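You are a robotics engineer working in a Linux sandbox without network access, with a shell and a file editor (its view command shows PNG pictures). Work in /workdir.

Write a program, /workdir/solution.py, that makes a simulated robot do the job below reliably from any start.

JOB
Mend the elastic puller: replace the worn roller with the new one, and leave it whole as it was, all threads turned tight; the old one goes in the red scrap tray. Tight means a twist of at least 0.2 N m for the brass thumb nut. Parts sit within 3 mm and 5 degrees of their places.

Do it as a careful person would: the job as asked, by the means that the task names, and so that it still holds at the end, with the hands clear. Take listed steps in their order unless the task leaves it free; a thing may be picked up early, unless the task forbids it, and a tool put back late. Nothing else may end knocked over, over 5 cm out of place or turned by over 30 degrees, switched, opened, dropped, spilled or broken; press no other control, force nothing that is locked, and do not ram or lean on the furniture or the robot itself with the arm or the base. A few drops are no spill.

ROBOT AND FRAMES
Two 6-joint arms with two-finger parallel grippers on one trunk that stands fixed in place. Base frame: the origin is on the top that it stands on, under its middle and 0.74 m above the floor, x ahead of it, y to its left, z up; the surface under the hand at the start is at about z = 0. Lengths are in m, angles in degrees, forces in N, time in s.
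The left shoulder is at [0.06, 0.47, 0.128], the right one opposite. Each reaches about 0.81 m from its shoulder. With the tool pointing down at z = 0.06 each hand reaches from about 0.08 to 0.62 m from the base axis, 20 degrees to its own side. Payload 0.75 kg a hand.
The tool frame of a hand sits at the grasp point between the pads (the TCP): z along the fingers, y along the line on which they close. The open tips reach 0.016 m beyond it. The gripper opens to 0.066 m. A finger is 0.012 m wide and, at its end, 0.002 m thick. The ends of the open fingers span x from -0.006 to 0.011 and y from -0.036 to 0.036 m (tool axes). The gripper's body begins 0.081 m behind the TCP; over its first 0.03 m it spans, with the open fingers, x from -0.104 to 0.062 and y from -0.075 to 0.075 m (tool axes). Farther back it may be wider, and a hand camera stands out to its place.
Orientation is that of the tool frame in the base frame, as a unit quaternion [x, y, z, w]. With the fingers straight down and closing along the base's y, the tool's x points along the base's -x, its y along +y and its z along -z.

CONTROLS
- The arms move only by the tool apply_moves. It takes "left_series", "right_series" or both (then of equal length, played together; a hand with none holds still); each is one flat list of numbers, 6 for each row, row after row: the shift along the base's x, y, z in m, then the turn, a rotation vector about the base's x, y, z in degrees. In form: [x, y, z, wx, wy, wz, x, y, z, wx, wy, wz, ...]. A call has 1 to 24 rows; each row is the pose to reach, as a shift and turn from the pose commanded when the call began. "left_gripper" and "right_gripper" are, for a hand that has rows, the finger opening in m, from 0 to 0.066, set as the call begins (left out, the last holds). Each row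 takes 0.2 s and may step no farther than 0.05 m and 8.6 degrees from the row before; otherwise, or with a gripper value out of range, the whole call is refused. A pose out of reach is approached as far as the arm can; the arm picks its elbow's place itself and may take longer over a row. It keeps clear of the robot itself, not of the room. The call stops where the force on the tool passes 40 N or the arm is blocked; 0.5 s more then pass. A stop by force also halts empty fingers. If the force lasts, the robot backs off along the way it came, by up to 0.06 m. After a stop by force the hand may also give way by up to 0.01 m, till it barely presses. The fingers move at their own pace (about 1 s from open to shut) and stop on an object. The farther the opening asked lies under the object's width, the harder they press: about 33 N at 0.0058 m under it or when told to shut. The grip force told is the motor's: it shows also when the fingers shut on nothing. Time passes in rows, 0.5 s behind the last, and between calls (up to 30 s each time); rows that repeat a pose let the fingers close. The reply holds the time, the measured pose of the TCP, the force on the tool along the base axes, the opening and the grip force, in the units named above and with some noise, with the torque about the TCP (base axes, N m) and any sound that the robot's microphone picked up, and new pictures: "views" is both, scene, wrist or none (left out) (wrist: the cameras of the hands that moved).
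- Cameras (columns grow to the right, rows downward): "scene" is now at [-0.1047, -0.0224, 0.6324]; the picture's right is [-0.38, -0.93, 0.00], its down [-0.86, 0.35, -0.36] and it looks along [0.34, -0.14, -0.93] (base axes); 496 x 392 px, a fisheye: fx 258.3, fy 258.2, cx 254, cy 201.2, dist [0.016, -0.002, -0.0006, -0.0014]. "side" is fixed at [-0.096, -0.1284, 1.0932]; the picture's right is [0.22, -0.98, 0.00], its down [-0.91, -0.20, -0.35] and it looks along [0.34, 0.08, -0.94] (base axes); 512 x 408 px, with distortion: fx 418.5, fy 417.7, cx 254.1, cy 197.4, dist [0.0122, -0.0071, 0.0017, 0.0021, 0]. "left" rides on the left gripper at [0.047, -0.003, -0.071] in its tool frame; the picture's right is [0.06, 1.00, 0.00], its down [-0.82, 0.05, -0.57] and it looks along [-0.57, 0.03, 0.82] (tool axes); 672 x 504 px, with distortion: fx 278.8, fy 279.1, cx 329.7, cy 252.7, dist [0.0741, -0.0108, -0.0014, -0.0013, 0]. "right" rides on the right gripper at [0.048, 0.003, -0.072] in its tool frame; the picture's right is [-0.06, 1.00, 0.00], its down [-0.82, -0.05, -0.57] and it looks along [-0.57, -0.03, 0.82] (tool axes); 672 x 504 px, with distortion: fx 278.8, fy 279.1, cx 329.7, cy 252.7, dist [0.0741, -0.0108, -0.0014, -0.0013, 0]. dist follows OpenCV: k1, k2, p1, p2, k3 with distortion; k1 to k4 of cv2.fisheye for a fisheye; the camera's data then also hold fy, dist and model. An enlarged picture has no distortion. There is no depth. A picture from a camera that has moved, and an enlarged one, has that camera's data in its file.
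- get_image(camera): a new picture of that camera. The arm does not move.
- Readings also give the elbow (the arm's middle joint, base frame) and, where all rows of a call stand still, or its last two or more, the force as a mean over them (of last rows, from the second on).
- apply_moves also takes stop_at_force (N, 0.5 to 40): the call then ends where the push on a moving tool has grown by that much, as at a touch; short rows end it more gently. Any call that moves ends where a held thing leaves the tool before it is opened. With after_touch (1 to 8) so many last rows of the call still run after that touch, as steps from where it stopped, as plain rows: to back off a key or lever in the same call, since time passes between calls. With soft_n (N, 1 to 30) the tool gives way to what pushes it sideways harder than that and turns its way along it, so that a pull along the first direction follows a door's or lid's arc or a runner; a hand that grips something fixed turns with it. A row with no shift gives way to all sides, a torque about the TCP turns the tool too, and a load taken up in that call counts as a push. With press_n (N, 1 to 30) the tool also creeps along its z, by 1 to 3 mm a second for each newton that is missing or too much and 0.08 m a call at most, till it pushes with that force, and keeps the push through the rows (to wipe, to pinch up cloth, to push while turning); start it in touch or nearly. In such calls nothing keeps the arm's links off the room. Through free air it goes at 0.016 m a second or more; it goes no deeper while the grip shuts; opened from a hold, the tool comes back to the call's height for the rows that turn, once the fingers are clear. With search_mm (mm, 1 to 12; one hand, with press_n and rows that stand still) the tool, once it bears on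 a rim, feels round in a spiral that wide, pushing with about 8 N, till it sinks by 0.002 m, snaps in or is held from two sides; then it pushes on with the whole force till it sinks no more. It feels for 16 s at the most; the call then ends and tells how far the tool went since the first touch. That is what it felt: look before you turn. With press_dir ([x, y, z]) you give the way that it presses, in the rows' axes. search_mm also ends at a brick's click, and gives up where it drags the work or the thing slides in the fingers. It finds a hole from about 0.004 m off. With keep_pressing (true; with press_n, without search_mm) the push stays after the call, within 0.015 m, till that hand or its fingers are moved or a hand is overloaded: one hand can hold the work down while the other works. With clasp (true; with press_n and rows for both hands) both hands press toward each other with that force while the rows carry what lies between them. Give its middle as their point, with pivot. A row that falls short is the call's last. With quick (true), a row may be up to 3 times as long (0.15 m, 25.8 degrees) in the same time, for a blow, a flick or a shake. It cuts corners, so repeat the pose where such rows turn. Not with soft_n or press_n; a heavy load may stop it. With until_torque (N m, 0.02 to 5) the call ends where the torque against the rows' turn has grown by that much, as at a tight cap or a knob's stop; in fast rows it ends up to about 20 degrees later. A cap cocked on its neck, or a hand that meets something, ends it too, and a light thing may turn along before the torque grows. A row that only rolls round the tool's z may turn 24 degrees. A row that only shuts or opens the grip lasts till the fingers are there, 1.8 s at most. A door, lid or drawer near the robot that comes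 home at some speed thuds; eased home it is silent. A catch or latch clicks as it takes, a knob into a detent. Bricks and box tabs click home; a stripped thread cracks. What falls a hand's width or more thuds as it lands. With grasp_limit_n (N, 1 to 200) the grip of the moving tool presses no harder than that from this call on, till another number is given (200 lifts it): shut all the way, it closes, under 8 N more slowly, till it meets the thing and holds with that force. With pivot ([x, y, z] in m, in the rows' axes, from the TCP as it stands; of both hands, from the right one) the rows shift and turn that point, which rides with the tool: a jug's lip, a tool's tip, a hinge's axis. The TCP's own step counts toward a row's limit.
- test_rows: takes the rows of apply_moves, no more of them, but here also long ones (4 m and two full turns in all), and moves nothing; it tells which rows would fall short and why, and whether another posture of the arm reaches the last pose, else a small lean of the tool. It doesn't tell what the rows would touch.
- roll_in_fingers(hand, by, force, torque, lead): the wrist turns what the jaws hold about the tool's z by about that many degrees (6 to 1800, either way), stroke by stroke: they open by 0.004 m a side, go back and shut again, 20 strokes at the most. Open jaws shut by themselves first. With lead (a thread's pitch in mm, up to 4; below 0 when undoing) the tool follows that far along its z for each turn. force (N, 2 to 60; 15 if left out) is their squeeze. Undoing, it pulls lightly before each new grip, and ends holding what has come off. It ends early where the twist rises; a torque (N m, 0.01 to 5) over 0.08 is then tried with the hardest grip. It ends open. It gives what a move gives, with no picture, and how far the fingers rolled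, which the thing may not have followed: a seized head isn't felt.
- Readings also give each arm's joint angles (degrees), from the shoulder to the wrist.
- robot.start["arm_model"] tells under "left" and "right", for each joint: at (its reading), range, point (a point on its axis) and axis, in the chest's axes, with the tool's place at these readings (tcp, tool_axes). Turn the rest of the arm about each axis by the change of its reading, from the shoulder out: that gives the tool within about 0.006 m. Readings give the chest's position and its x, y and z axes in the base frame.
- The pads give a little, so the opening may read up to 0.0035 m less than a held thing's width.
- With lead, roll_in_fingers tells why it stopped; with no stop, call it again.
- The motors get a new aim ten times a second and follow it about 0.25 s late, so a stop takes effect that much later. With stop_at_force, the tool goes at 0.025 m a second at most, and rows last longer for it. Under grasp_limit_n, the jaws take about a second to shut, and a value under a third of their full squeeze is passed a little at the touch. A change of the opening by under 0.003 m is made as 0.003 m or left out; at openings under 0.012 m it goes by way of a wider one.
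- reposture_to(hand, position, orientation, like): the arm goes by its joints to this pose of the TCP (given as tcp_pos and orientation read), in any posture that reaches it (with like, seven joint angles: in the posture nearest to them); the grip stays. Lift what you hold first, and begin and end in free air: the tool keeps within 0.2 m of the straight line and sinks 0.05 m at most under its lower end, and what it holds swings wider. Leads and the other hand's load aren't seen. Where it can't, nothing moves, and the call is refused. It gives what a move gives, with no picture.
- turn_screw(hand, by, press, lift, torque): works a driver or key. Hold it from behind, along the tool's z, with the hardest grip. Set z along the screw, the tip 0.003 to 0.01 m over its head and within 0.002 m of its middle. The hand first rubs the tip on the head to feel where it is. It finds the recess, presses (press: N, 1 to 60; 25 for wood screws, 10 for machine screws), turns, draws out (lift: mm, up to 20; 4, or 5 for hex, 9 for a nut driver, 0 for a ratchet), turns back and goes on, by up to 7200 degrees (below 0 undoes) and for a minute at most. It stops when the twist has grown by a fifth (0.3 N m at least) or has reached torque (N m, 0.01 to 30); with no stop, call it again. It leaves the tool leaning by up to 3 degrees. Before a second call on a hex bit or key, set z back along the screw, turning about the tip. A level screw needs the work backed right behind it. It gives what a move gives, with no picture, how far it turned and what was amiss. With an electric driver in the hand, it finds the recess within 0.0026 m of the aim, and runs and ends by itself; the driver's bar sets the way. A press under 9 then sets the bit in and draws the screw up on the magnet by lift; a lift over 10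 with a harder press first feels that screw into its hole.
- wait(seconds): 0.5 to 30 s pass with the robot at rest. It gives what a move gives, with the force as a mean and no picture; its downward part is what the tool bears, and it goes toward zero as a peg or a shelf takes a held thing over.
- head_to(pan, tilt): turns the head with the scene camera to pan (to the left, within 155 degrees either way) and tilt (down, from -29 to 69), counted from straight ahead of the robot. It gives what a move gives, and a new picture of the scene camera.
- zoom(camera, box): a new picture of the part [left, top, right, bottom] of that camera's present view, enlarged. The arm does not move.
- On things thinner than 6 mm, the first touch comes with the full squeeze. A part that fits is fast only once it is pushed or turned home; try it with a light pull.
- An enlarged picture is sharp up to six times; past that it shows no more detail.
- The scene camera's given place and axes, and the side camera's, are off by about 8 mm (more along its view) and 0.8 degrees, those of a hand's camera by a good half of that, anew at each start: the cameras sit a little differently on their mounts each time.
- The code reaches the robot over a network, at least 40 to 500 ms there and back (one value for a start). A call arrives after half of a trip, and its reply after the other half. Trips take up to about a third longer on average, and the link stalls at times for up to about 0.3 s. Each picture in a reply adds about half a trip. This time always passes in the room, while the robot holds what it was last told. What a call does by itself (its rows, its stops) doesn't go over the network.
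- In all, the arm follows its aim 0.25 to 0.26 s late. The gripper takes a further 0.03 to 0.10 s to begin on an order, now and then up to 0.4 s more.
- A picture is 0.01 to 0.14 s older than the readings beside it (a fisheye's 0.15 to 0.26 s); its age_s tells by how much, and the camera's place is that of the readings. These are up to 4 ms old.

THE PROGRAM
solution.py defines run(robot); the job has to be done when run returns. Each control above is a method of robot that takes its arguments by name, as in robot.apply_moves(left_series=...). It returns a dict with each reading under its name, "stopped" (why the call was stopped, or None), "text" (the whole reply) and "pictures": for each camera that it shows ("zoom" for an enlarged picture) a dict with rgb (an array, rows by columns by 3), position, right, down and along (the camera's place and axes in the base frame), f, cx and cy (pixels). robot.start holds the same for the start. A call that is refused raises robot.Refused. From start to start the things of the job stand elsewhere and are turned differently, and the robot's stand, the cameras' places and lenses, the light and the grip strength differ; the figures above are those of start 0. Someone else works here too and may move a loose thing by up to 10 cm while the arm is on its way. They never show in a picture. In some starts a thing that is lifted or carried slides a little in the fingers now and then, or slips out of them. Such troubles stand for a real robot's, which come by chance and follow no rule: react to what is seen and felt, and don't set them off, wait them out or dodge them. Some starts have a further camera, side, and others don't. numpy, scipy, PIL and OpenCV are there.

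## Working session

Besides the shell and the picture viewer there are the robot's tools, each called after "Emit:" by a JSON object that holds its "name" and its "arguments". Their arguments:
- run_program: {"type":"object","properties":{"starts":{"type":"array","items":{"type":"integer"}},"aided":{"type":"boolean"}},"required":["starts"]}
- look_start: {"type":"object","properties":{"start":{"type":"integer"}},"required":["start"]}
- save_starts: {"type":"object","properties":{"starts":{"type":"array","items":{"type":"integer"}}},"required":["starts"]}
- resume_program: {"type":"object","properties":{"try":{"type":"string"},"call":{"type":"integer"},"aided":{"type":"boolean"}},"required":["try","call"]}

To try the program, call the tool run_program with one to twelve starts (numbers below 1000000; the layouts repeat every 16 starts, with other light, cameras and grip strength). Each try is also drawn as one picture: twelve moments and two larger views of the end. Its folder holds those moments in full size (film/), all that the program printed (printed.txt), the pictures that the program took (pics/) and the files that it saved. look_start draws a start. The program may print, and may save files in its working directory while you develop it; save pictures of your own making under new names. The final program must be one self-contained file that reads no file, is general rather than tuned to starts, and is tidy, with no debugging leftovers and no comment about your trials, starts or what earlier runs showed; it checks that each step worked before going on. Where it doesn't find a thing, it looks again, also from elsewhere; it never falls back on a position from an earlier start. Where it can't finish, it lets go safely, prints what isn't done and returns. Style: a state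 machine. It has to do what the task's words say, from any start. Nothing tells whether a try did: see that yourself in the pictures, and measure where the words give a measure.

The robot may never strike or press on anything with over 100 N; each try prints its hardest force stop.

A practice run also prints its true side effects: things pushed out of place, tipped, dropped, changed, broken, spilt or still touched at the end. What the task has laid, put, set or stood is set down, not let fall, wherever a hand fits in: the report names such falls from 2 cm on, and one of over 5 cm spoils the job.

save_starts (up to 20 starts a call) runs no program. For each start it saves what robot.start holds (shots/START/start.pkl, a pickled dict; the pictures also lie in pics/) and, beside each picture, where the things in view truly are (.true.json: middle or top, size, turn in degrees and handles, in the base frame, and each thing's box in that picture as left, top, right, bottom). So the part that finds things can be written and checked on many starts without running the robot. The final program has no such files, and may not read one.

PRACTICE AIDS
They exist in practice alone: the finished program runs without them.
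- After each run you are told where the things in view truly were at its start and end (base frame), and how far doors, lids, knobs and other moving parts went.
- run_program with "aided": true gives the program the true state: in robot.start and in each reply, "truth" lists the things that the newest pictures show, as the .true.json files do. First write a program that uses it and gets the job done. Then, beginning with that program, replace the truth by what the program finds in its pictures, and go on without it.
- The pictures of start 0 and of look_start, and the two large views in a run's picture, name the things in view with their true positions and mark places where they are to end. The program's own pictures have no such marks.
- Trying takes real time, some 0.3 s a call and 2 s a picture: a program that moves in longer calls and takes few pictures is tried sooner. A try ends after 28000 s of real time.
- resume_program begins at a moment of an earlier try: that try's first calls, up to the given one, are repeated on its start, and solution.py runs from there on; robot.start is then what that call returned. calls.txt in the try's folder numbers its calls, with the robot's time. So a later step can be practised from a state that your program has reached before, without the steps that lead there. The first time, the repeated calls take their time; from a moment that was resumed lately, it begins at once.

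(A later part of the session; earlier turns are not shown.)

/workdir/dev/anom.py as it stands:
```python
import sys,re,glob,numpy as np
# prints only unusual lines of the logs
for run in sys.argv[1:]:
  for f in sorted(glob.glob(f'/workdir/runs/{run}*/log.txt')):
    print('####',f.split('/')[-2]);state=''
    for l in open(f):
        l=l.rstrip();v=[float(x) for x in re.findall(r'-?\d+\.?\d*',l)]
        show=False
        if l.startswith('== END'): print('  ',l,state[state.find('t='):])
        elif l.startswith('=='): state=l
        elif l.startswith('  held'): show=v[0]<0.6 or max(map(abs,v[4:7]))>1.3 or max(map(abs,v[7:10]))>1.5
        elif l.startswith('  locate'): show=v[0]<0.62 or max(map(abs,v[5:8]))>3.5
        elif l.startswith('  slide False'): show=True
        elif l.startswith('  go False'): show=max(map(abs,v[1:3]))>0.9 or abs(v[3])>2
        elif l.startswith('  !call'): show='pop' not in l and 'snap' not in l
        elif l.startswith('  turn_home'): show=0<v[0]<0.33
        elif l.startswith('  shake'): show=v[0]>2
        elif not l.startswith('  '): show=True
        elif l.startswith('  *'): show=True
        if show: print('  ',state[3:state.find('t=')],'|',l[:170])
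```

Emit:
{"name": "run_program", "arguments": {"starts": [96,98,99,100,102,103,106,107,108,109,110,111]}}

```text
start 96: the program ran to its end; ended at 1752 s after 912 calls; force stops 0; side effects: none; picture: runs/025_start96/film.png
truly, at the start (base frame, m): new roller middle [0.282, 0.016, 0.013], turned 30.0 degrees; side flange middle [0.295, -0.11, 0.098], turned -90.0 degrees; bearing bridge middle [0.295, -0.11, 0.111], turned -90.0 degrees; brass thumb nut middle [0.295, -0.056, 0.125], turned -90.0 degrees; brass thumb nut middle [0.295, -0.164, 0.125], turned -90.0 degrees; hand wheel middle [0.295, -0.11, 0.128], turned -90.0 degrees; worn roller middle [0.295, -0.11, 0.079], turned -90.0 degrees; red scrap tray top [0.156, -0.19, 0.004], turned 148.0 degrees; cartridge heater middle [0.308, 0.425, 0.03], turned -90.0 degrees; cartridge heater middle [0.272, 0.425, 0.03], turned -90.0 degrees; cartridge heater middle [0.236, 0.425, 0.03], turned -90.0 degrees; elastic puller leaflet middle [0.519, -0.174, 0.133], turned -96.0 degrees; cup die leaflet middle [0.554, 0.285, 0.133], turned -90.0 degrees; scrap tray middle [0.156, -0.19, 0.015], turned 148.0 degrees; ceramic spacer middle [0.285, 0.16, 0.014], turned -90.0 degrees; ceramic spacer middle [0.23, 0.16, 0.014], turned -90.0 degrees
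truly, at the end (base frame, m): new roller middle [0.295, -0.11, 0.079], turned 0.0 degrees; side flange middle [0.295, -0.11, 0.098], turned -90.0 degrees; bearing bridge middle [0.295, -0.11, 0.111], turned -90.0 degrees; brass thumb nut middle [0.295, -0.056, 0.125], turned 131.0 degrees; brass thumb nut middle [0.295, -0.164, 0.125], turned 132.0 degrees; hand wheel middle [0.295, -0.11, 0.128], turned -90.0 degrees; worn roller middle [0.156, -0.19, 0.017], turned -61.0 degrees; red scrap tray top [0.156, -0.19, 0.004], turned 148.0 degrees; cartridge heater middle [0.308, 0.425, 0.03], turned -90.0 degrees; cartridge heater middle [0.272, 0.425, 0.03], turned -90.0 degrees; cartridge heater middle [0.236, 0.425, 0.03], turned -90.0 degrees; cup die leaflet middle [0.554, 0.285, 0.133], turned -90.0 degrees; scrap tray middle [0.156, -0.19, 0.015], turned 148.0 degrees; elastic puller leaflet middle [0.519, -0.174, 0.133], turned -96.0 degrees; ceramic spacer middle [0.285, 0.16, 0.014], turned -90.0 degrees; ceramic spacer middle [0.23, 0.16, 0.014], turned -90.0 degrees

start 98: the program ran to its end; ended at 3187 s after 1086 calls; force stops 0; side effects: none; picture: runs/025_start98/film.png
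truly, at the start (base frame, m): new roller middle [0.414, -0.105, 0.013], turned -99.0 degrees; side flange middle [0.345, -0.16, 0.098], turned -90.0 degrees; bearing bridge middle [0.345, -0.16, 0.111], turned -90.0 degrees; brass thumb nut middle [0.345, -0.106, 0.125], turned -90.0 degrees; brass thumb nut middle [0.345, -0.214, 0.125], turned -90.0 degrees; hand wheel middle [0.345, -0.16, 0.128], turned -90.0 degrees; worn roller middle [0.345, -0.16, 0.079], turned -90.0 degrees; red scrap tray top [0.21, -0.151, 0.004], turned 149.0 degrees; cartridge heater middle [0.286, 0.375, 0.03], turned -90.0 degrees; cartridge heater middle [0.322, 0.375, 0.03], turned -90.0 degrees; cartridge heater middle [0.358, 0.375, 0.03], turned -90.0 degrees; scrap tray middle [0.21, -0.151, 0.015], turned 149.0 degrees; elastic puller leaflet middle [0.599, -0.325, 0.133], turned -94.0 degrees; blue-tipped underwire middle [0.304, 0.833, 0.062], turned -50.0 degrees; cup die leaflet middle [0.604, 0.235, 0.133], turned -90.0 degrees
truly, at the end (base frame, m): new roller middle [0.414, -0.105, 0.013], turned -99.0 degrees; side flange middle [0.345, -0.16, 0.098], turned -90.0 degrees; bearing bridge middle [0.345, -0.16, 0.111], turned -90.0 degrees; brass thumb nut middle [0.179, -0.102, 0.016], turned -18.0 degrees; brass thumb nut middle [0.322, -0.296, 0.009], turned -113.0 degrees; hand wheel middle [0.25, -0.261, 0.009], turned 75.0 degrees; worn roller middle [0.345, -0.16, 0.079], turned -90.0 degrees; red scrap tray top [0.203, -0.136, 0.004], turned 153.0 degrees; cartridge heater middle [0.286, 0.375, 0.03], turned -90.0 degrees; cartridge heater middle [0.322, 0.375, 0.03], turned -90.0 degrees; cartridge heater middle [0.358, 0.375, 0.03], turned -90.0 degrees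; scrap tray middle [0.203, -0.136, 0.015], turned 153.0 degrees; elastic puller leaflet middle [0.599, -0.325, 0.133], turned -94.0 degrees; blue-tipped underwire middle [0.304, 0.833, 0.062], turned -50.0 degrees; cup die leaflet middle [0.604, 0.235, 0.133], turned -90.0 degrees

start 99: the program ran to its end; ended at 2273 s after 869 calls; force stops 0; side effects: none; picture: runs/025_start99/film.png
truly, at the start (base frame, m): new roller middle [0.25, -0.121, 0.013], turned -29.0 degrees; side flange middle [0.345, -0.11, 0.098], turned -90.0 degrees; bearing bridge middle [0.345, -0.11, 0.111], turned -90.0 degrees; brass thumb nut middle [0.345, -0.056, 0.125], turned -90.0 degrees; brass thumb nut middle [0.345, -0.164, 0.125], turned -90.0 degrees; hand wheel middle [0.345, -0.11, 0.128], turned -90.0 degrees; worn roller middle [0.345, -0.11, 0.079], turned -90.0 degrees; red scrap tray top [0.378, -0.305, 0.004], turned 67.0 degrees; cartridge heater middle [0.286, 0.425, 0.03], turned -90.0 degrees; cartridge heater middle [0.322, 0.425, 0.03], turned -90.0 degrees; cartridge heater middle [0.358, 0.425, 0.03], turned -90.0 degrees; scrap tray middle [0.378, -0.305, 0.015], turned 67.0 degrees; elastic puller leaflet middle [0.605, -0.264, 0.133], turned -90.0 degrees; cup die leaflet middle [0.604, 0.285, 0.133], turned -90.0 degrees; ceramic spacer middle [0.28, 0.16, 0.014], turned -90.0 degrees; ceramic spacer middle [0.335, 0.16, 0.014], turned -90.0 degrees
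truly, at the end (base frame, m): new roller middle [0.29, -0.115, 0.013], turned -32.0 degrees; side flange middle [0.238, -0.02, 0.006], turned -105.0 degrees; bearing bridge middle [0.189, -0.199, 0.005], turned -90.0 degrees; brass thumb nut middle [0.273, -0.248, 0.009], turned -59.0 degrees; brass thumb nut middle [0.2, -0.081, 0.009], turned -9.0 degrees; hand wheel middle [0.249, -0.188, 0.009], turned 0.0 degrees; worn roller middle [0.38, -0.305, 0.017], turned -98.0 degrees; red scrap tray top [0.378, -0.305, 0.004], turned 67.0 degrees; cartridge heater middle [0.286, 0.425, 0.03], turned -90.0 degrees; cartridge heater middle [0.322, 0.425, 0.03], turned -90.0 degrees; cartridge heater middle [0.358, 0.425, 0.03], turned -90.0 degrees; scrap tray middle [0.378, -0.305, 0.015], turned 67.0 degrees; elastic puller leaflet middle [0.605, -0.264, 0.133], turned -90.0 degrees; cup die leaflet middle [0.604, 0.285, 0.133], turned -90.0 degrees; ceramic spacer middle [0.28, 0.16, 0.014], turned -90.0 degrees; ceramic spacer middle [0.335, 0.16, 0.014], turned -90.0 degrees

start 100: the program ran to its end; ended at 2592 s after 1103 calls; force stops 0; side effects: none; picture: runs/025_start100/film.png
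truly, at the start (base frame, m): new roller middle [0.21, -0.113, 0.013], turned 128.0 degrees; side flange middle [0.345, -0.11, 0.098], turned -90.0 degrees; bearing bridge middle [0.345, -0.11, 0.111], turned -90.0 degrees; brass thumb nut middle [0.345, -0.056, 0.125], turned -90.0 degrees; brass thumb nut middle [0.345, -0.164, 0.125], turned -90.0 degrees; hand wheel middle [0.345, -0.11, 0.128], turned -90.0 degrees; worn roller middle [0.345, -0.11, 0.079], turned -90.0 degrees; red scrap tray top [0.421, -0.199, 0.004], turned -91.0 degrees; cartridge heater middle [0.286, 0.425, 0.03], turned -90.0 degrees; cartridge heater middle [0.322, 0.425, 0.03], turned -90.0 degrees; cartridge heater middle [0.358, 0.425, 0.03], turned -90.0 degrees; scrap tray middle [0.421, -0.199, 0.015], turned -91.0 degrees; elastic puller leaflet middle [0.589, -0.249, 0.133], turned -92.0 degrees; cup die leaflet middle [0.604, 0.285, 0.133], turned -90.0 degrees; ceramic spacer middle [0.28, 0.16, 0.014], turned -90.0 degrees; ceramic spacer middle [0.335, 0.16, 0.014], turned -90.0 degrees
truly, at the end (base frame, m):

start 102: the program ran to its end; ended at 1468 s after 764 calls; force stops 0; side effects: none; picture: runs/025_start102/film.png
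truly, at the start (base frame, m): new roller middle [0.191, -0.069, 0.013], turned 155.0 degrees; side flange middle [0.295, -0.11, 0.098], turned -90.0 degrees; bearing bridge middle [0.295, -0.11, 0.111], turned -90.0 degrees; brass thumb nut middle [0.295, -0.056, 0.125], turned -90.0 degrees; brass thumb nut middle [0.295, -0.164, 0.125], turned -90.0 degrees; hand wheel middle [0.295, -0.11, 0.128], turned -90.0 degrees; worn roller middle [0.295, -0.11, 0.079], turned -90.0 degrees; red scrap tray top [0.191, -0.21, 0.004], turned -89.0 degrees; cartridge heater middle [0.308, 0.425, 0.03], turned -90.0 degrees; cartridge heater middle [0.272, 0.425, 0.03], turned -90.0 degrees; cartridge heater middle [0.236, 0.425, 0.03], turned -90.0 degrees; elastic puller leaflet middle [0.524, -0.253, 0.133], turned -79.0 degrees; cup die leaflet middle [0.554, 0.285, 0.133], turned -90.0 degrees; scrap tray middle [0.191, -0.21, 0.015], turned -89.0 degrees; ceramic spacer middle [0.285, 0.16, 0.014], turned -90.0 degrees; ceramic spacer middle [0.23, 0.16, 0.014], turned -90.0 degrees
truly, at the end (base frame, m): new roller middle [0.295, -0.11, 0.079], turned 0.0 degrees; side flange middle [0.295, -0.11, 0.098], turned -154.0 degrees; bearing bridge middle [0.295, -0.111, 0.111], turned -90.0 degrees; brass thumb nut middle [0.295, -0.056, 0.125], turned 116.0 degrees; brass thumb nut middle [0.295, -0.164, 0.125], turned 128.0 degrees; hand wheel middle [0.295, -0.11, 0.128], turned -89.0 degrees; worn roller middle [0.194, -0.209, 0.017], turned -104.0 degrees; red scrap tray top [0.191, -0.21, 0.004], turned -89.0 degrees; cartridge heater middle [0.308, 0.425, 0.03], turned -90.0 degrees; cartridge heater middle [0.272, 0.425, 0.03], turned -90.0 degrees; cartridge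 heater middle [0.236, 0.425, 0.03], turned -90.0 degrees; scrap tray middle [0.191, -0.21, 0.015], turned -89.0 degrees; elastic puller leaflet middle [0.524, -0.253, 0.133], turned -79.0 degrees; cup die leaflet middle [0.554, 0.285, 0.133], turned -90.0 degrees; ceramic spacer middle [0.285, 0.16, 0.014], turned -90.0 degrees; ceramic spacer middle [0.23, 0.16, 0.014], turned -90.0 degrees

start 103: the program ran to its end; ended at 1489 s after 857 calls; force stops 0; side effects: none; picture: runs/025_start103/film.png
truly, at the start (base frame, m): new roller middle [0.145, -0.023, 0.013], turned -51.0 degrees; side flange middle [0.295, -0.11, 0.098], turned -90.0 degrees; bearing bridge middle [0.295, -0.11, 0.111], turned -90.0 degrees; brass thumb nut middle [0.295, -0.056, 0.125], turned -90.0 degrees; brass thumb nut middle [0.295, -0.164, 0.125], turned -90.0 degrees; hand wheel middle [0.295, -0.11, 0.128], turned -90.0 degrees; worn roller middle [0.295, -0.11, 0.079], turned -90.0 degrees; red scrap tray top [0.141, -0.189, 0.004], turned -103.0 degrees; cartridge heater middle [0.308, 0.425, 0.03], turned -90.0 degrees; cartridge heater middle [0.272, 0.425, 0.03], turned -90.0 degrees; elastic puller leaflet middle [0.526, -0.296, 0.133], turned -92.0 degrees; cartridge heater middle [0.236, 0.425, 0.03], turned -90.0 degrees; cup die leaflet middle [0.554, 0.285, 0.133], turned -90.0 degrees; scrap tray middle [0.141, -0.189, 0.015], turned -103.0 degrees; ceramic spacer middle [0.285, 0.16, 0.014], turned -90.0 degrees; ceramic spacer middle [0.23, 0.16, 0.014], turned -90.0 degrees
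truly, at the end (base frame, m): new roller middle [0.295, -0.11, 0.079], turned -90.0 degrees; side flange middle [0.295, -0.11, 0.098], turned -95.0 degrees; bearing bridge middle [0.295, -0.11, 0.111], turned -90.0 degrees; brass thumb nut middle [0.295, -0.056, 0.125], turned 130.0 degrees; brass thumb nut middle [0.295, -0.164, 0.125], turned 134.0 degrees; hand wheel middle [0.295, -0.11, 0.128], turned -90.0 degrees; worn roller middle [0.142, -0.189, 0.017], turned -74.0 degrees; red scrap tray top [0.141, -0.189, 0.004], turned -103.0 degrees; cartridge heater middle [0.308, 0.425, 0.03], turned -90.0 degrees; cartridge heater middle [0.272, 0.425, 0.03], turned -90.0 degrees; cartridge heater middle [0.236, 0.425, 0.03], turned -90.0 degrees; cup die leaflet middle [0.554, 0.285, 0.133], turned -90.0 degrees; elastic puller leaflet middle [0.526, -0.296, 0.133], turned -92.0 degrees; scrap tray middle [0.141, -0.189, 0.015], turned -103.0 degrees; ceramic spacer middle [0.285, 0.16, 0.014], turned -90.0 degrees; ceramic spacer middle [0.23, 0.16, 0.014], turned -90.0 degrees

start 106: the program ran to its end; ended at 1544 s after 829 calls; force stops 0; side effects: none; picture: runs/025_start106/film.png
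truly, at the start (base frame, m): new roller middle [0.302, 0.017, 0.013], turned 67.0 degrees; side flange middle [0.295, -0.11, 0.098], turned -90.0 degrees; bearing bridge middle [0.295, -0.11, 0.111], turned -90.0 degrees; brass thumb nut middle [0.295, -0.056, 0.125], turned -90.0 degrees; brass thumb nut middle [0.295, -0.164, 0.125], turned -90.0 degrees; hand wheel middle [0.295, -0.11, 0.128], turned -90.0 degrees; worn roller middle [0.295, -0.11, 0.079], turned -90.0 degrees; red scrap tray top [0.118, -0.124, 0.004], turned -97.0 degrees; elastic puller leaflet middle [0.48, -0.238, 0.133], turned -95.0 degrees; cartridge heater middle [0.308, 0.425, 0.03], turned -90.0 degrees; cartridge heater middle [0.272, 0.425, 0.03], turned -90.0 degrees; cartridge heater middle [0.236, 0.425, 0.03], turned -90.0 degrees; cup die leaflet middle [0.554, 0.285, 0.133], turned -90.0 degrees; scrap tray middle [0.118, -0.124, 0.015], turned -97.0 degrees; ceramic spacer middle [0.285, 0.16, 0.014], turned -90.0 degrees
truly, at the end (base frame, m): new roller middle [0.295, -0.11, 0.079], turned 1.0 degrees; side flange middle [0.295, -0.11, 0.098], turned -72.0 degrees; bearing bridge middle [0.295, -0.111, 0.111], turned 90.0 degrees; brass thumb nut middle [0.295, -0.056, 0.125], turned 126.0 degrees; brass thumb nut middle [0.295, -0.164, 0.125], turned -1.0 degrees; hand wheel middle [0.295, -0.11, 0.128], turned -152.0 degrees; worn roller middle [0.112, -0.129, 0.017], turned -37.0 degrees; red scrap tray top [0.118, -0.123, 0.004], turned -97.0 degrees; cartridge heater middle [0.308, 0.425, 0.03], turned -90.0 degrees; cartridge heater middle [0.272, 0.425, 0.03], turned -90.0 degrees; elastic puller leaflet middle [0.48, -0.238, 0.133], turned -95.0 degrees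; cartridge heater middle [0.236, 0.425, 0.03], turned -90.0 degrees; cup die leaflet middle [0.554, 0.285, 0.133], turned -90.0 degrees; scrap tray middle [0.118, -0.123, 0.015], turned -97.0 degrees; ceramic spacer middle [0.285, 0.16, 0.014], turned -90.0 degrees

start 107: the program ran to its end; ended at 1285 s after 700 calls; force stops 0; side effects: none; picture: runs/025_start107/film.png
truly, at the start (base frame, m): new roller middle [0.183, -0.017, 0.013], turned -24.0 degrees; side flange middle [0.245, -0.16, 0.098], turned -90.0 degrees; bearing bridge middle [0.245, -0.16, 0.111], turned -90.0 degrees; brass thumb nut middle [0.245, -0.106, 0.125], turned -90.0 degrees; brass thumb nut middle [0.245, -0.214, 0.125], turned -90.0 degrees; hand wheel middle [0.245, -0.16, 0.128], turned -90.0 degrees; worn roller middle [0.245, -0.16, 0.079], turned -90.0 degrees; red scrap tray top [0.079, -0.199, 0.004], turned -93.0 degrees; elastic puller leaflet middle [0.434, -0.33, 0.133], turned -92.0 degrees; cartridge heater middle [0.258, 0.375, 0.03], turned -90.0 degrees; cartridge heater middle [0.222, 0.375, 0.03], turned -90.0 degrees; cup die leaflet middle [0.504, 0.235, 0.133], turned -90.0 degrees; cartridge heater middle [0.186, 0.375, 0.03], turned -90.0 degrees; scrap tray middle [0.079, -0.199, 0.015], turned -93.0 degrees; blue-tipped underwire middle [0.42, 0.86, 0.066], turned -90.0 degrees; blue-tipped underwire middle [0.464, 0.86, 0.066], turned -90.0 degrees
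truly, at the end (base frame, m): new roller middle [0.245, -0.16, 0.079], turned 0.0 degrees; side flange middle [0.245, -0.16, 0.098], turned -89.0 degrees; bearing bridge middle [0.245, -0.16, 0.111], turned -90.0 degrees; brass thumb nut middle [0.245, -0.106, 0.125], turned 137.0 degrees; brass thumb nut middle [0.245, -0.214, 0.125], turned 139.0 degrees; hand wheel middle [0.245, -0.16, 0.128], turned 17.0 degrees; worn roller middle [0.081, -0.198, 0.017], turned -63.0 degrees; red scrap tray top [0.079, -0.199, 0.004], turned -93.0 degrees; elastic puller leaflet middle [0.434, -0.33, 0.133], turned -92.0 degrees; cartridge heater middle [0.258, 0.375, 0.03], turned -90.0 degrees; cartridge heater middle [0.222, 0.375, 0.03], turned -90.0 degrees; cup die leaflet middle [0.504, 0.235, 0.133], turned -90.0 degrees; cartridge heater middle [0.186, 0.375, 0.03], turned -90.0 degrees; scrap tray middle [0.079, -0.199, 0.015], turned -93.0 degrees; blue-tipped underwire middle [0.42, 0.86, 0.066], turned -90.0 degrees; blue-tipped underwire middle [0.464, 0.86, 0.066], turned -90.0 degrees

start 108: the program ran to its end; ended at 1409 s after 781 calls; force stops 0; side effects: none; picture: runs/025_start108/film.png
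truly, at the start (base frame, m): new roller middle [0.197, -0.062, 0.013], turned 23.0 degrees; side flange middle [0.345, -0.16, 0.098], turned -90.0 degrees; bearing bridge middle [0.345, -0.16, 0.111], turned -90.0 degrees; brass thumb nut middle [0.345, -0.106, 0.125], turned -90.0 degrees; brass thumb nut middle [0.345, -0.214, 0.125], turned -90.0 degrees; hand wheel middle [0.345, -0.16, 0.128], turned -90.0 degrees; worn roller middle [0.345, -0.16, 0.079], turned -90.0 degrees; red scrap tray top [0.218, -0.206, 0.004], turned -20.0 degrees; cartridge heater middle [0.286, 0.375, 0.03], turned -90.0 degrees; cartridge heater middle [0.322, 0.375, 0.03], turned -90.0 degrees; cartridge heater middle [0.358, 0.375, 0.03], turned -90.0 degrees; elastic puller leaflet middle [0.538, -0.262, 0.133], turned -99.0 degrees; scrap tray middle [0.218, -0.206, 0.015], turned -20.0 degrees; blue-tipped underwire middle [0.304, 0.833, 0.062], turned -50.0 degrees; cup die leaflet middle [0.604, 0.235, 0.133], turned -90.0 degrees
truly, at the end (base frame, m): new roller middle [0.345, -0.16, 0.079], turned 0.0 degrees; side flange middle [0.345, -0.16, 0.098], turned 7.0 degrees; bearing bridge middle [0.345, -0.16, 0.111], turned -91.0 degrees; brass thumb nut middle [0.345, -0.106, 0.125], turned 122.0 degrees; brass thumb nut middle [0.345, -0.214, 0.125], turned 147.0 degrees; hand wheel middle [0.345, -0.16, 0.128], turned -90.0 degrees; worn roller middle [0.219, -0.204, 0.017], turned -50.0 degrees; red scrap tray top [0.218, -0.206, 0.004], turned -20.0 degrees; cartridge heater middle [0.286, 0.375, 0.03], turned -90.0 degrees; cartridge heater middle [0.322, 0.375, 0.03], turned -90.0 degrees; cartridge heater middle [0.358, 0.375, 0.03], turned -90.0 degrees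; scrap tray middle [0.218, -0.206, 0.015], turned -20.0 degrees; elastic puller leaflet middle [0.538, -0.262, 0.133], turned -99.0 degrees; blue-tipped underwire middle [0.304, 0.833, 0.062], turned -50.0 degrees; cup die leaflet middle [0.604, 0.235, 0.133], turned -90.0 degrees

start 109: the program ran to its end; ended at 1399 s after 808 calls; force stops 0; side effects: none; picture: runs/025_start109/film.png
truly, at the start (base frame, m): new roller middle [0.2, -0.031, 0.013], turned -114.0 degrees; side flange middle [0.295, -0.11, 0.098], turned -90.0 degrees; bearing bridge middle [0.295, -0.11, 0.111], turned -90.0 degrees; brass thumb nut middle [0.295, -0.056, 0.125], turned -90.0 degrees; brass thumb nut middle [0.295, -0.164, 0.125], turned -90.0 degrees; hand wheel middle [0.295, -0.11, 0.128], turned -90.0 degrees; worn roller middle [0.295, -0.11, 0.079], turned -90.0 degrees; red scrap tray top [0.116, -0.198, 0.004], turned -59.0 degrees; elastic puller leaflet middle [0.464, -0.231, 0.133], turned -91.0 degrees; cartridge heater middle [0.308, 0.425, 0.03], turned -90.0 degrees; cartridge heater middle [0.272, 0.425, 0.03], turned -90.0 degrees; cartridge heater middle [0.236, 0.425, 0.03], turned -90.0 degrees; cup die leaflet middle [0.554, 0.285, 0.133], turned -90.0 degrees; scrap tray middle [0.116, -0.198, 0.015], turned -59.0 degrees; ceramic spacer middle [0.285, 0.16, 0.014], turned -90.0 degrees; ceramic spacer middle [0.23, 0.16, 0.014], turned -90.0 degrees
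truly, at the end (base frame, m): new roller middle [0.295, -0.11, 0.079], turned -90.0 degrees; side flange middle [0.295, -0.11, 0.098], turned -91.0 degrees; bearing bridge middle [0.295, -0.11, 0.111], turned -90.0 degrees; brass thumb nut middle [0.295, -0.056, 0.125], turned 133.0 degrees; brass thumb nut middle [0.295, -0.164, 0.125], turned 138.0 degrees; hand wheel middle [0.295, -0.11, 0.128], turned -150.0 degrees; worn roller middle [0.131, -0.198, 0.017], turned 1.0 degrees; red scrap tray top [0.117, -0.197, 0.004], turned -59.0 degrees; cartridge heater middle [0.308, 0.425, 0.03], turned -90.0 degrees; cartridge heater middle [0.272, 0.425, 0.03], turned -90.0 degrees; cartridge heater middle [0.236, 0.425, 0.03], turned -90.0 degrees; elastic puller leaflet middle [0.464, -0.231, 0.133], turned -91.0 degrees; cup die leaflet middle [0.554, 0.285, 0.133], turned -90.0 degrees; scrap tray middle [0.117, -0.197, 0.015], turned -59.0 degrees; ceramic spacer middle [0.285, 0.16, 0.014], turned -90.0 degrees; ceramic spacer middle [0.23, 0.16, 0.014], turned -90.0 degrees

start 110: the program ran to its end; ended at 1605 s after 866 calls; force stops 0; side effects: none; picture: runs/025_start110/film.png
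truly, at the start (base frame, m): new roller middle [0.245, -0.224, 0.013], turned -55.0 degrees; side flange middle [0.295, -0.11, 0.098], turned -90.0 degrees; bearing bridge middle [0.295, -0.11, 0.111], turned -90.0 degrees; brass thumb nut middle [0.295, -0.056, 0.125], turned -90.0 degrees; brass thumb nut middle [0.295, -0.164, 0.125], turned -90.0 degrees; hand wheel middle [0.295, -0.11, 0.128], turned -90.0 degrees; worn roller middle [0.295, -0.11, 0.079], turned -90.0 degrees; red scrap tray top [0.129, -0.202, 0.004], turned 18.0 degrees; cartridge heater middle [0.308, 0.425, 0.03], turned -90.0 degrees; cartridge heater middle [0.272, 0.425, 0.03], turned -90.0 degrees; cartridge heater middle [0.236, 0.425, 0.03], turned -90.0 degrees; scrap tray middle [0.129, -0.202, 0.015], turned 18.0 degrees; cup die leaflet middle [0.554, 0.285, 0.133], turned -90.0 degrees; elastic puller leaflet middle [0.531, -0.275, 0.133], turned -81.0 degrees; ceramic spacer middle [0.285, 0.16, 0.014], turned -90.0 degrees; ceramic spacer middle [0.23, 0.16, 0.014], turned -90.0 degrees
truly, at the end (base frame, m): new roller middle [0.295, -0.11, 0.079], turned 90.0 degrees; side flange middle [0.295, -0.11, 0.098], turned -76.0 degrees; bearing bridge middle [0.295, -0.11, 0.111], turned -90.0 degrees; brass thumb nut middle [0.295, -0.056, 0.125], turned -148.0 degrees; brass thumb nut middle [0.295, -0.164, 0.125], turned 134.0 degrees; hand wheel middle [0.295, -0.11, 0.128], turned -150.0 degrees; worn roller middle [0.129, -0.201, 0.017], turned -9.0 degrees; red scrap tray top [0.129, -0.202, 0.004], turned 18.0 degrees; cartridge heater middle [0.308, 0.425, 0.03], turned -90.0 degrees; cartridge heater middle [0.272, 0.425, 0.03], turned -90.0 degrees; cartridge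 heater middle [0.236, 0.425, 0.03], turned -90.0 degrees; elastic puller leaflet middle [0.531, -0.275, 0.133], turned -81.0 degrees; scrap tray middle [0.129, -0.202, 0.015], turned 18.0 degrees; cup die leaflet middle [0.554, 0.285, 0.133], turned -90.0 degrees; ceramic spacer middle [0.285, 0.16, 0.014], turned -90.0 degrees; ceramic spacer middle [0.23, 0.16, 0.014], turned -90.0 degrees

start 111: the program ran to its end; ended at 1352 s after 781 calls; force stops 0; side effects: none; picture: runs/025_start111/film.png
truly, at the start (base frame, m): new roller middle [0.26, 0.03, 0.013], turned -92.0 degrees; side flange middle [0.295, -0.11, 0.098], turned -90.0 degrees; bearing bridge middle [0.295, -0.11, 0.111], turned -90.0 degrees; brass thumb nut middle [0.295, -0.056, 0.125], turned -90.0 degrees; brass thumb nut middle [0.295, -0.164, 0.125], turned -90.0 degrees; hand wheel middle [0.295, -0.11, 0.128], turned -90.0 degrees; worn roller middle [0.295, -0.11, 0.079], turned -90.0 degrees; red scrap tray top [0.162, -0.19, 0.004], turned -77.0 degrees; elastic puller leaflet middle [0.471, -0.293, 0.133], turned -83.0 degrees; cartridge heater middle [0.308, 0.425, 0.03], turned -90.0 degrees; cartridge heater middle [0.272, 0.425, 0.03], turned -90.0 degrees; cartridge heater middle [0.236, 0.425, 0.03], turned -90.0 degrees; cup die leaflet middle [0.554, 0.285, 0.133], turned -90.0 degrees; scrap tray middle [0.162, -0.19, 0.015], turned -77.0 degrees; ceramic spacer middle [0.285, 0.16, 0.014], turned -90.0 degrees; ceramic spacer middle [0.23, 0.16, 0.014], turned -90.0 degrees
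truly, at the end (base frame, m): new roller middle [0.295, -0.11, 0.079], turned -180.0 degrees; side flange middle [0.295, -0.11, 0.098], turned -86.0 degrees; bearing bridge middle [0.295, -0.11, 0.111], turned -90.0 degrees; brass thumb nut middle [0.295, -0.056, 0.125], turned 57.0 degrees; brass thumb nut middle [0.295, -0.164, 0.125], turned 145.0 degrees; hand wheel middle [0.295, -0.11, 0.128], turned -75.0 degrees; worn roller middle [0.164, -0.188, 0.017], turned -48.0 degrees; red scrap tray top [0.162, -0.19, 0.004], turned -77.0 degrees; cartridge heater middle [0.308, 0.425, 0.03], turned -90.0 degrees; cartridge heater middle [0.272, 0.425, 0.03], turned -90.0 degrees; elastic puller leaflet middle [0.471, -0.293, 0.133], turned -83.0 degrees; cartridge heater middle [0.236, 0.425, 0.03], turned -90.0 degrees; cup die leaflet middle [0.554, 0.285, 0.133], turned -90.0 degrees; scrap tray middle [0.162, -0.19, 0.015], turned -77.0 degrees; ceramic spacer middle [0.285, 0.16, 0.014], turned -90.0 degrees; ceramic spacer middle [0.23, 0.16, 0.014], turned -90.0 degrees
```

```bash
cd /workdir; python3 dev/anom.py 025 | cut -c1-170
```

```text
#### 025_start100
   147 set_down right thumb nut  |   !call 148 apply_moves ['heard: thud', 'stopped in row 11 (right hand): the held thing left the tool; the commanded pose is now the me
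   147 set_down right thumb nut  | set_down: a move was stopped: stopped in row 11 (right hand): the held thing left the tool; the commanded pose is now the measured one
   174 take_off left thumb nut  |   go False 13 [-1.19  1.06 -0.54]
   174 take_off left thumb nut  |   go False 13 [-0.17 -1.25 -1.98]
   337 set_down flange  |   * SLID
   368 set_down worn roller  |   locate scrap tray 1.00 n85 [ 78.01 -89.18  -0.02] d [ 4.69  0.41 -0.02] yaw 89.0
   394 put_on new roller  |   shake 3.0 [  1.97   0.4  109.94] F[-0.2  0.9  3.7] T0.07 w38.6 g32
   422 pick_up flange  |   * SLID
   513 pick_up right thumb nut  |   locate right thumb nut 0.51 n65 [-104.54  -61.69   -0.19] d [ 2.96  3.13 -0.19] yaw -8.2
   513 pick_up right thumb nut  | pick_up: the right thumb nut is not where it was
   543 pick_up right thumb nut  |   locate right thumb nut 0.48 n62 [-104.27  -61.88   -0.22] d [ 2.94  3.04 -0.22] yaw -9.3
   543 pick_up right thumb nut  | pick_up: the right thumb nut is not where it was
   573 pick_up right thumb nut  |   locate right thumb nut 0.57 n73 [-104.16  -61.96   -0.26] d [ 3.06  2.98 -0.26] yaw -10.7
   573 pick_up right thumb nut  | pick_up: the right thumb nut is not where it was
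   603 pick_up right thumb nut  |   locate right thumb nut 0.55 n71 [-104.49  -61.98   -0.26] d [ 2.61  2.74 -0.26] yaw -11.4
   603 pick_up right thumb nut  | pick_up: the right thumb nut is not where it was
   633 pick_up right thumb nut  |   locate right thumb nut 0.51 n65 [-104.31  -61.95   -0.21] d [ 2.89  2.93 -0.21] yaw -8.9
   633 pick_up right thumb nut  | pick_up: the right thumb nut is not where it was
   663 pick_up right thumb nut  |   locate right thumb nut 0.61 n78 [-104.43  -62.03   -0.2 ] d [ 3.02  2.95 -0.2 ] yaw -8.7
   663 pick_up right thumb nut  |   locate right thumb nut 0.41 n47 [-104.25  -64.5    -0.21] d [ 0.18 -2.48 -0.21] yaw -10.7
   663 pick_up right thumb nut  | pick_up: the right thumb nut is not where it was
   695 pick_up right thumb nut  |   locate right thumb nut 0.16 n20 [-107.52  -61.85   -0.13] d [-3.14  0.08 -0.13] yaw -11.0
   695 pick_up right thumb nut  | pick_up: the right thumb nut is not where it was
   726 pick_up right thumb nut  |   locate right thumb nut 0.60 n77 [-104.29  -61.77   -0.22] d [ 3.11  3.19 -0.22] yaw -8.7
   726 pick_up right thumb nut  | pick_up: the right thumb nut is not where it was
   756 pick_up right thumb nut  |   locate right thumb nut 0.51 n65 [-104.39  -62.03   -0.23] d [ 2.66  2.9  -0.23] yaw -10.2
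   756 pick_up right thumb nut  | pick_up: the right thumb nut is not where it was
   786 pick_up right thumb nut  |   locate right thumb nut 0.43 n55 [-103.8   -65.11   -0.13] d [ 0.48 -3.49 -0.13] yaw -12.6
   786 pick_up right thumb nut  | pick_up: the right thumb nut is not where it was
   817 pick_up right thumb nut  |   locate right thumb nut 0.54 n69 [-104.4   -62.     -0.27] d [ 3.04  2.95 -0.27] yaw -11.6
   817 pick_up right thumb nut  | pick_up: the right thumb nut is not where it was
   847 pick_up right thumb nut  |   locate right thumb nut 0.37 n47 [-104.11  -64.91   -0.11] d [ 0.19 -2.76 -0.11] yaw -10.6
   847 pick_up right thumb nut  | pick_up: the right thumb nut is not where it was
   878 pick_up right thumb nut  |   locate right thumb nut 0.38 n47 [-104.43  -65.07   -0.21] d [-0.   -3.08 -0.21] yaw -2.5
   878 pick_up right thumb nut  | pick_up: the right thumb nut is not where it was
   909 pick_up right thumb nut  |   locate right thumb nut 0.42 n54 [-103.89  -65.     -0.08] d [ 0.18 -3.26 -0.08] yaw -16.0
   909 pick_up right thumb nut  | pick_up: the right thumb nut is not where it was
   940 pick_up right thumb nut  |   locate right thumb nut 0.55 n71 [-104.57  -61.97   -0.18] d [ 2.8   2.97 -0.18] yaw -5.9
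   940 pick_up right thumb nut  | pick_up: the right thumb nut is not where it was
   970 pick_up right thumb nut  |   locate right thumb nut 0.49 n63 [-104.41  -62.12   -0.24] d [ 3.06  3.09 -0.24] yaw -10.2
   970 pick_up right thumb nut  | pick_up: the right thumb nut is not where it was
   1000 pick_up right thumb nut  |   locate right thumb nut 0.40 n52 [-104.2   -64.94   -0.11] d [ 0.17 -2.92 -0.11] yaw -5.7
   1000 pick_up right thumb nut  | pick_up: the right thumb nut is not where it was
   1031 pick_up right thumb nut  |   locate right thumb nut 0.60 n77 [-104.34  -61.79   -0.16] d [ 3.01  3.23 -0.16] yaw -6.3
   1031 pick_up right thumb nut  |   locate right thumb nut 0.40 n52 [-103.97  -65.36   -0.19] d [ 0.37 -3.57 -0.19] yaw -5.7
   1031 pick_up right thumb nut  | pick_up: the right thumb nut is not where it was
   1062 pick_up right thumb nut  |   locate right thumb nut 0.23 n30 [-107.38  -61.85   -0.1 ] d [-2.81  0.09 -0.1 ] yaw -1.5
   1062 pick_up right thumb nut  | pick_up: the right thumb nut is not where it was
   1093 pick_up right thumb nut  |   locate right thumb nut 0.59 n75 [-104.32  -61.92   -0.21] d [ 3.    3.09 -0.21] yaw -8.3
   1093 pick_up right thumb nut  | pick_up: the right thumb nut is not where it was
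   1103 report right thumb nut  | Not done: the right thumb nut is not fast in its place; the left thumb nut is not fast in its place; the hand wheel is not fast in its p
   == END 1103 setbacks 21 t=2592 real 2833
#### 025_start102
   254 set_down left thumb nut  |   held 0.99 [ 0.09 -0.07 24.09] vs grasp [-0.08  0.23 -1.14  0.6   0.06  2.83] w23.7 n 88/88 lean 0.5
   254 set_down left thumb nut  |   held 1.00 [ 0.06 -0.07 24.16] vs grasp [-0.08  0.2  -1.21  0.66  0.02 -1.51] w23.7 n 89/88 lean 0.6
   474 tighten right thumb nut  |   turn_home 0.09 drag 0.11 j6 153 [  0.14 -54.29 138.69] F[ 1.2  0.5 -0.3] T0.14 w24.2 g33
   764 report None  | The puller is mended.
   == END 764 setbacks 0 t=1468 real 1669
#### 025_start103
   759 inspect hand wheel  |   locate scrap tray 0.58 n75 [-155.7   -79.84   -2.2 ] d [-1.22 -0.53 -2.2 ] yaw 76.6
   759 inspect hand wheel  | inspect: the scrap tray is not where it was
   788 inspect None  |   locate scrap tray 0.44 n49 [-164.3   -69.25   -0.13] d [-0.08 -0.23 -0.13] yaw -13.3
   788 inspect None  | inspect: the scrap tray is not where it was
   817 inspect None  |   locate scrap tray 0.47 n51 [-163.91  -69.28   -0.13] d [ 0.02 -0.34 -0.13] yaw -13.3
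   817 inspect None  | inspect: the scrap tray is not where it was
   857 report None  | The puller is mended.
   == END 857 setbacks 3 t=1488 real 1723
#### 025_start106
   35 take_off hand wheel  |   held 0.53 [ 1.9  -0.03 18.21] vs grasp [ 0.03  0.05 -0.06  0.5  -0.07  0.  ] w28.5 n 55/59 lean 0.3
   143 set_down right thumb nut  |   !call 148 apply_moves ['stopped in row 7 (right hand): the held thing left the tool; the commanded pose is now the measured one'] sto
   143 set_down right thumb nut  | set_down: a move was stopped: stopped in row 7 (right hand): the held thing left the tool; the commanded pose is now the measured one
   291 set_down bridge  |   held 0.98 [ 4.23 -0.03 20.14] vs grasp [ 0.04 -0.89 -1.7   0.8   0.05 -0.16] w25.5 n 64/70 lean 0.7
   291 set_down bridge  |   !call 295 apply_moves ['heard: thud', 'stopped in row 3 (right hand): the held thing left the tool; the commanded pose is now the measured one
   291 set_down bridge  | set_down: a move was stopped: stopped in row 3 (right hand): the held thing left the tool; the commanded pose is now the measured one
   334 set_down flange  |   held 0.54 [ 1.92 -0.07 18.02] vs grasp [ 0.22  0.04 -0.03 -0.04 -0.   -0.  ] w44.5 n 54/48 lean 0.1
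   364 set_down worn roller  |   locate scrap tray 0.67 n53 [-185.43  -20.41   -0.  ] d [ 4.95  0.42 -0.  ] yaw -6.9
   390 put_on new roller  |   held 0.95 [ 3.16 -0.08 30.42] vs grasp [ 0.37 -0.26 -1.32  0.08  0.04  2.33] w38.4 n 168/167 lean 0.1
   390 put_on new roller  |   held 0.95 [ 3.16 -0.09 30.42] vs grasp [ 0.37 -0.25 -1.31  0.08  0.05  2.99] w38.4 n 168/168 lean 0.1
   635 screw_on left thumb nut  | screw_on: the thread of the left thumb nut did not catch
   829 report None  | The puller is mended.
   == END 829 setbacks 3 t=1544 real 1730
#### 025_start107
   689 inspect hand wheel  |   locate scrap tray 0.89 n93 [-166.78  -37.15   -3.56] d [-2.8   2.17 -3.56] yaw 86.9
   700 report None  | The puller is mended.
   == END 700 setbacks 0 t=1285 real 1514
#### 025_start108
   305 set_down flange  |   held 0.59 [ 3.09 -0.14 18.2 ] vs grasp [-0.23 -0.29  0.01  0.52 -0.22 -0.01] w44.5 n 62/72 lean 0.6
   305 set_down flange  |   * SLID
   388 pick_up flange  |   locate flange 0.61 n73 [-202.65   42.73    0.52] d [ 0.3  -0.77  0.52] yaw 53.7
   388 pick_up flange  |   * SLID
   745 put_on hand wheel  |   held 0.54 [ 1.37  0.06 19.13] vs grasp [-0.06  0.14 -0.03  0.46 -0.08  0.  ] w28.3 n 69/67 lean 0.8
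   781 report None  | The puller is mended.
   == END 781 setbacks 0 t=1409 real 1605
#### 025_start109
   316 set_down worn roller  |   locate scrap tray 0.53 n42 [-185.81 -100.41    0.06] d [ 0.58 -0.54  0.06] yaw 31.0
   316 set_down worn roller  | set_down: the scrap tray is not where it was
   768 inspect hand wheel  |   locate scrap tray 0.56 n61 [-164.89  -87.9     0.72] d [0.86 3.63 0.72] yaw 31.0
   768 inspect hand wheel  | inspect: the scrap tray is not where it was
   808 report None  | The puller is mended.
   == END 808 setbacks 2 t=1399 real 1678
#### 025_start110
   370 set_down worn roller  |   held 0.87 [ 2.29 -0.21 28.23] vs grasp [-0.4  -0.21 -0.13 -0.01  0.62  3.48] w38.4 n 158/158 lean 0.6
   370 set_down worn roller  |   held 0.91 [ 2.39 -0.32 28.03] vs grasp [-0.51 -0.32  0.07 -0.19  0.68  2.56] w38.4 n 167/168 lean 0.7
   866 report None  | The puller is mended.
   == END 866 setbacks 0 t=1605 real 1780
#### 025_start111
   326 set_down worn roller  |   locate scrap tray 0.73 n79 [-131.77  -78.12   -2.03] d [ 0.36  4.86 -2.03] yaw -77.2
   770 inspect hand wheel  |   locate scrap tray 0.98 n127 [-133.1   -81.06   -3.71] d [ 0.06 -1.03 -3.71] yaw -77.4
   781 report None  | The puller is mended.
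   == END 781 setbacks 0 t=1352 real 1569
#### 025_start96
   341 set_down worn roller  |   locate scrap tray 0.58 n40 [-148.95  -88.89    0.06] d [-11.16   4.31   0.06] yaw 58.4
   341 set_down worn roller  | set_down: the scrap tray is not where it was
   365 set_down worn roller  |   held 0.95 [ 2.65 -0.03 28.61] vs grasp [-0.43 -0.03 -0.82 -0.07  0.92 -3.74] w38.4 n 171/172 lean 0.9
   365 set_down worn roller  |   locate scrap tray 0.60 n42 [-149.17  -88.8     0.08] d [-11.04   4.79   0.08] yaw 58.5
   365 set_down worn roller  | set_down: the scrap tray is not where it was
   368 recover worn roller  |   held 0.94 [ 2.63 -0.02 28.58] vs grasp [-0.41 -0.03 -0.79 -0.06  0.84 -3.82] w38.4 n 170/175 lean 0.8
   390 set_down worn roller  |   held 0.93 [ 2.66 -0.03 28.63] vs grasp [-0.44 -0.03 -0.84 -0.05  0.9  -3.83] w38.4 n 169/172 lean 0.9
   390 set_down worn roller  |   locate scrap tray 0.58 n40 [-149.04  -88.68   -0.02] d [-11.18   4.09  -0.02] yaw 58.4
   390 set_down worn roller  | set_down: the scrap tray is not where it was
   393 recover worn roller  |   held 0.94 [ 2.65  0.01 28.5 ] vs grasp [-0.42  0.   -0.71  0.03  0.74 -3.89] w38.4 n 169/175 lean 0.7
   415 set_down worn roller  |   held 0.88 [ 2.68  0.13 28.45] vs grasp [-0.46  0.13 -0.66  0.28  0.67 -3.97] w38.1 n 157/164 lean 0.8
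   415 set_down worn roller  |   held 0.90 [ 2.7  -0.02 28.35] vs grasp [-0.48 -0.03 -0.56 -0.08  0.63 -4.13] w38.1 n 161/168 lean 0.6
   441 put_on new roller  |   shake 3.0 [  1.73   2.61 107.71] F[ 3.7  2.3 -0.4] T0.08 w38.6 g33
   484 pick_up flange  |   * SLID
   534 put_on bridge  |   held 0.94 [ 2.69 -0.03 21.51] vs grasp [ 0.05 -0.15 -3.   -0.16  0.28  0.02] w25.5 n 133/134 lean 0.6
   534 put_on bridge  |   held 0.97 [ 2.31 -0.02 21.71] vs grasp [ 0.03  0.23 -3.2  -0.17  0.28  0.01] w25.5 n 140/141 lean 0.6
   912 report None  | The puller is mended.
   == END 912 setbacks 3 t=1752 real 2034
#### 025_start98
   260 set_down left thumb nut  |   !call 261 apply_moves ['stopped in row 10 (right hand): the held thing left the tool; the commanded pose is now the measured one'] sto
   260 set_down left thumb nut  | set_down: a move was stopped: stopped in row 10 (right hand): the held thing left the tool; the commanded pose is now the measured one
   269 survey left thumb nut  | survey: the right thumb nut was not found
   310 survey left thumb nut  | survey: the right thumb nut was not found
   351 survey left thumb nut  | survey: the right thumb nut was not found
   392 survey left thumb nut  | survey: the right thumb nut was not found
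   433 survey left thumb nut  | survey: the right thumb nut was not found
   474 survey left thumb nut  | survey: the right thumb nut was not found
   515 survey left thumb nut  | survey: the right thumb nut was not found
   556 survey left thumb nut  | survey: the right thumb nut was not found
   597 survey left thumb nut  | survey: the right thumb nut was not found
   638 survey left thumb nut  | survey: the right thumb nut was not found
   679 survey left thumb nut  | survey: the right thumb nut was not found
   720 survey left thumb nut  | survey: the right thumb nut was not found
   761 survey left thumb nut  | survey: the right thumb nut was not found
   802 survey left thumb nut  | survey: the right thumb nut was not found
   843 survey left thumb nut  | survey: the right thumb nut was not found
   884 survey left thumb nut  | survey: the right thumb nut was not found
   925 survey left thumb nut  | survey: the right thumb nut was not found
   966 survey left thumb nut  | survey: the right thumb nut was not found
   1007 survey left thumb nut  | survey: the right thumb nut was not found
   1048 survey left thumb nut  | survey: the right thumb nut was not found
   1086 report left thumb nut  | Not done: the new roller is not fast in its place; the right thumb nut is not fast in its place; the left thumb nut is not fast in its pl
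   == END 1086 setbacks 21 t=3187 real 4034
#### 025_start99
   358 pick_up new roller  |   locate new roller 0.05 n9 [-111.21  -18.88    0.08] d [-15.49  -7.81   0.08] yaw -24.0
   358 pick_up new roller  | pick_up: the new roller is not where it was
   388 pick_up new roller  | pick_up: there is no room to grip the new roller
   413 pick_up new roller  | pick_up: there is no room to grip the new roller
   438 pick_up new roller  | pick_up: there is no room to grip the new roller
   463 pick_up new roller  | pick_up: there is no room to grip the new roller
   488 pick_up new roller  | pick_up: there is no room to grip the new roller
   513 pick_up new roller  | pick_up: there is no room to grip the new roller
   538 pick_up new roller  | pick_up: there is no room to grip the new roller
   563 pick_up new roller  | pick_up: there is no room to grip the new roller
   588 pick_up new roller  | pick_up: there is no room to grip the new roller
   613 pick_up new roller  | pick_up: there is no room to grip the new roller
   638 pick_up new roller  | pick_up: there is no room to grip the new roller
   663 pick_up new roller  | pick_up: there is no room to grip the new roller
   688 pick_up new roller  | pick_up: there is no room to grip the new roller
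   713 pick_up new roller  | pick_up: there is no room to grip the new roller
   738 pick_up new roller  | pick_up: there is no room to grip the new roller
   763 pick_up new roller  | pick_up: there is no room to grip the new roller
   788 pick_up new roller  | pick_up: there is no room to grip the new roller
   813 pick_up new roller  | pick_up: there is no room to grip the new roller
   838 pick_up new roller  | pick_up: there is no room to grip the new roller
   863 pick_up new roller  | pick_up: there is no room to grip the new roller
   869 report new roller  | Not done: the new roller is not fast in its place; the flange is not fast in its place; the bridge is not fast in its place; the right thumb n
   == END 869 setbacks 21 t=2273 real 2723
```

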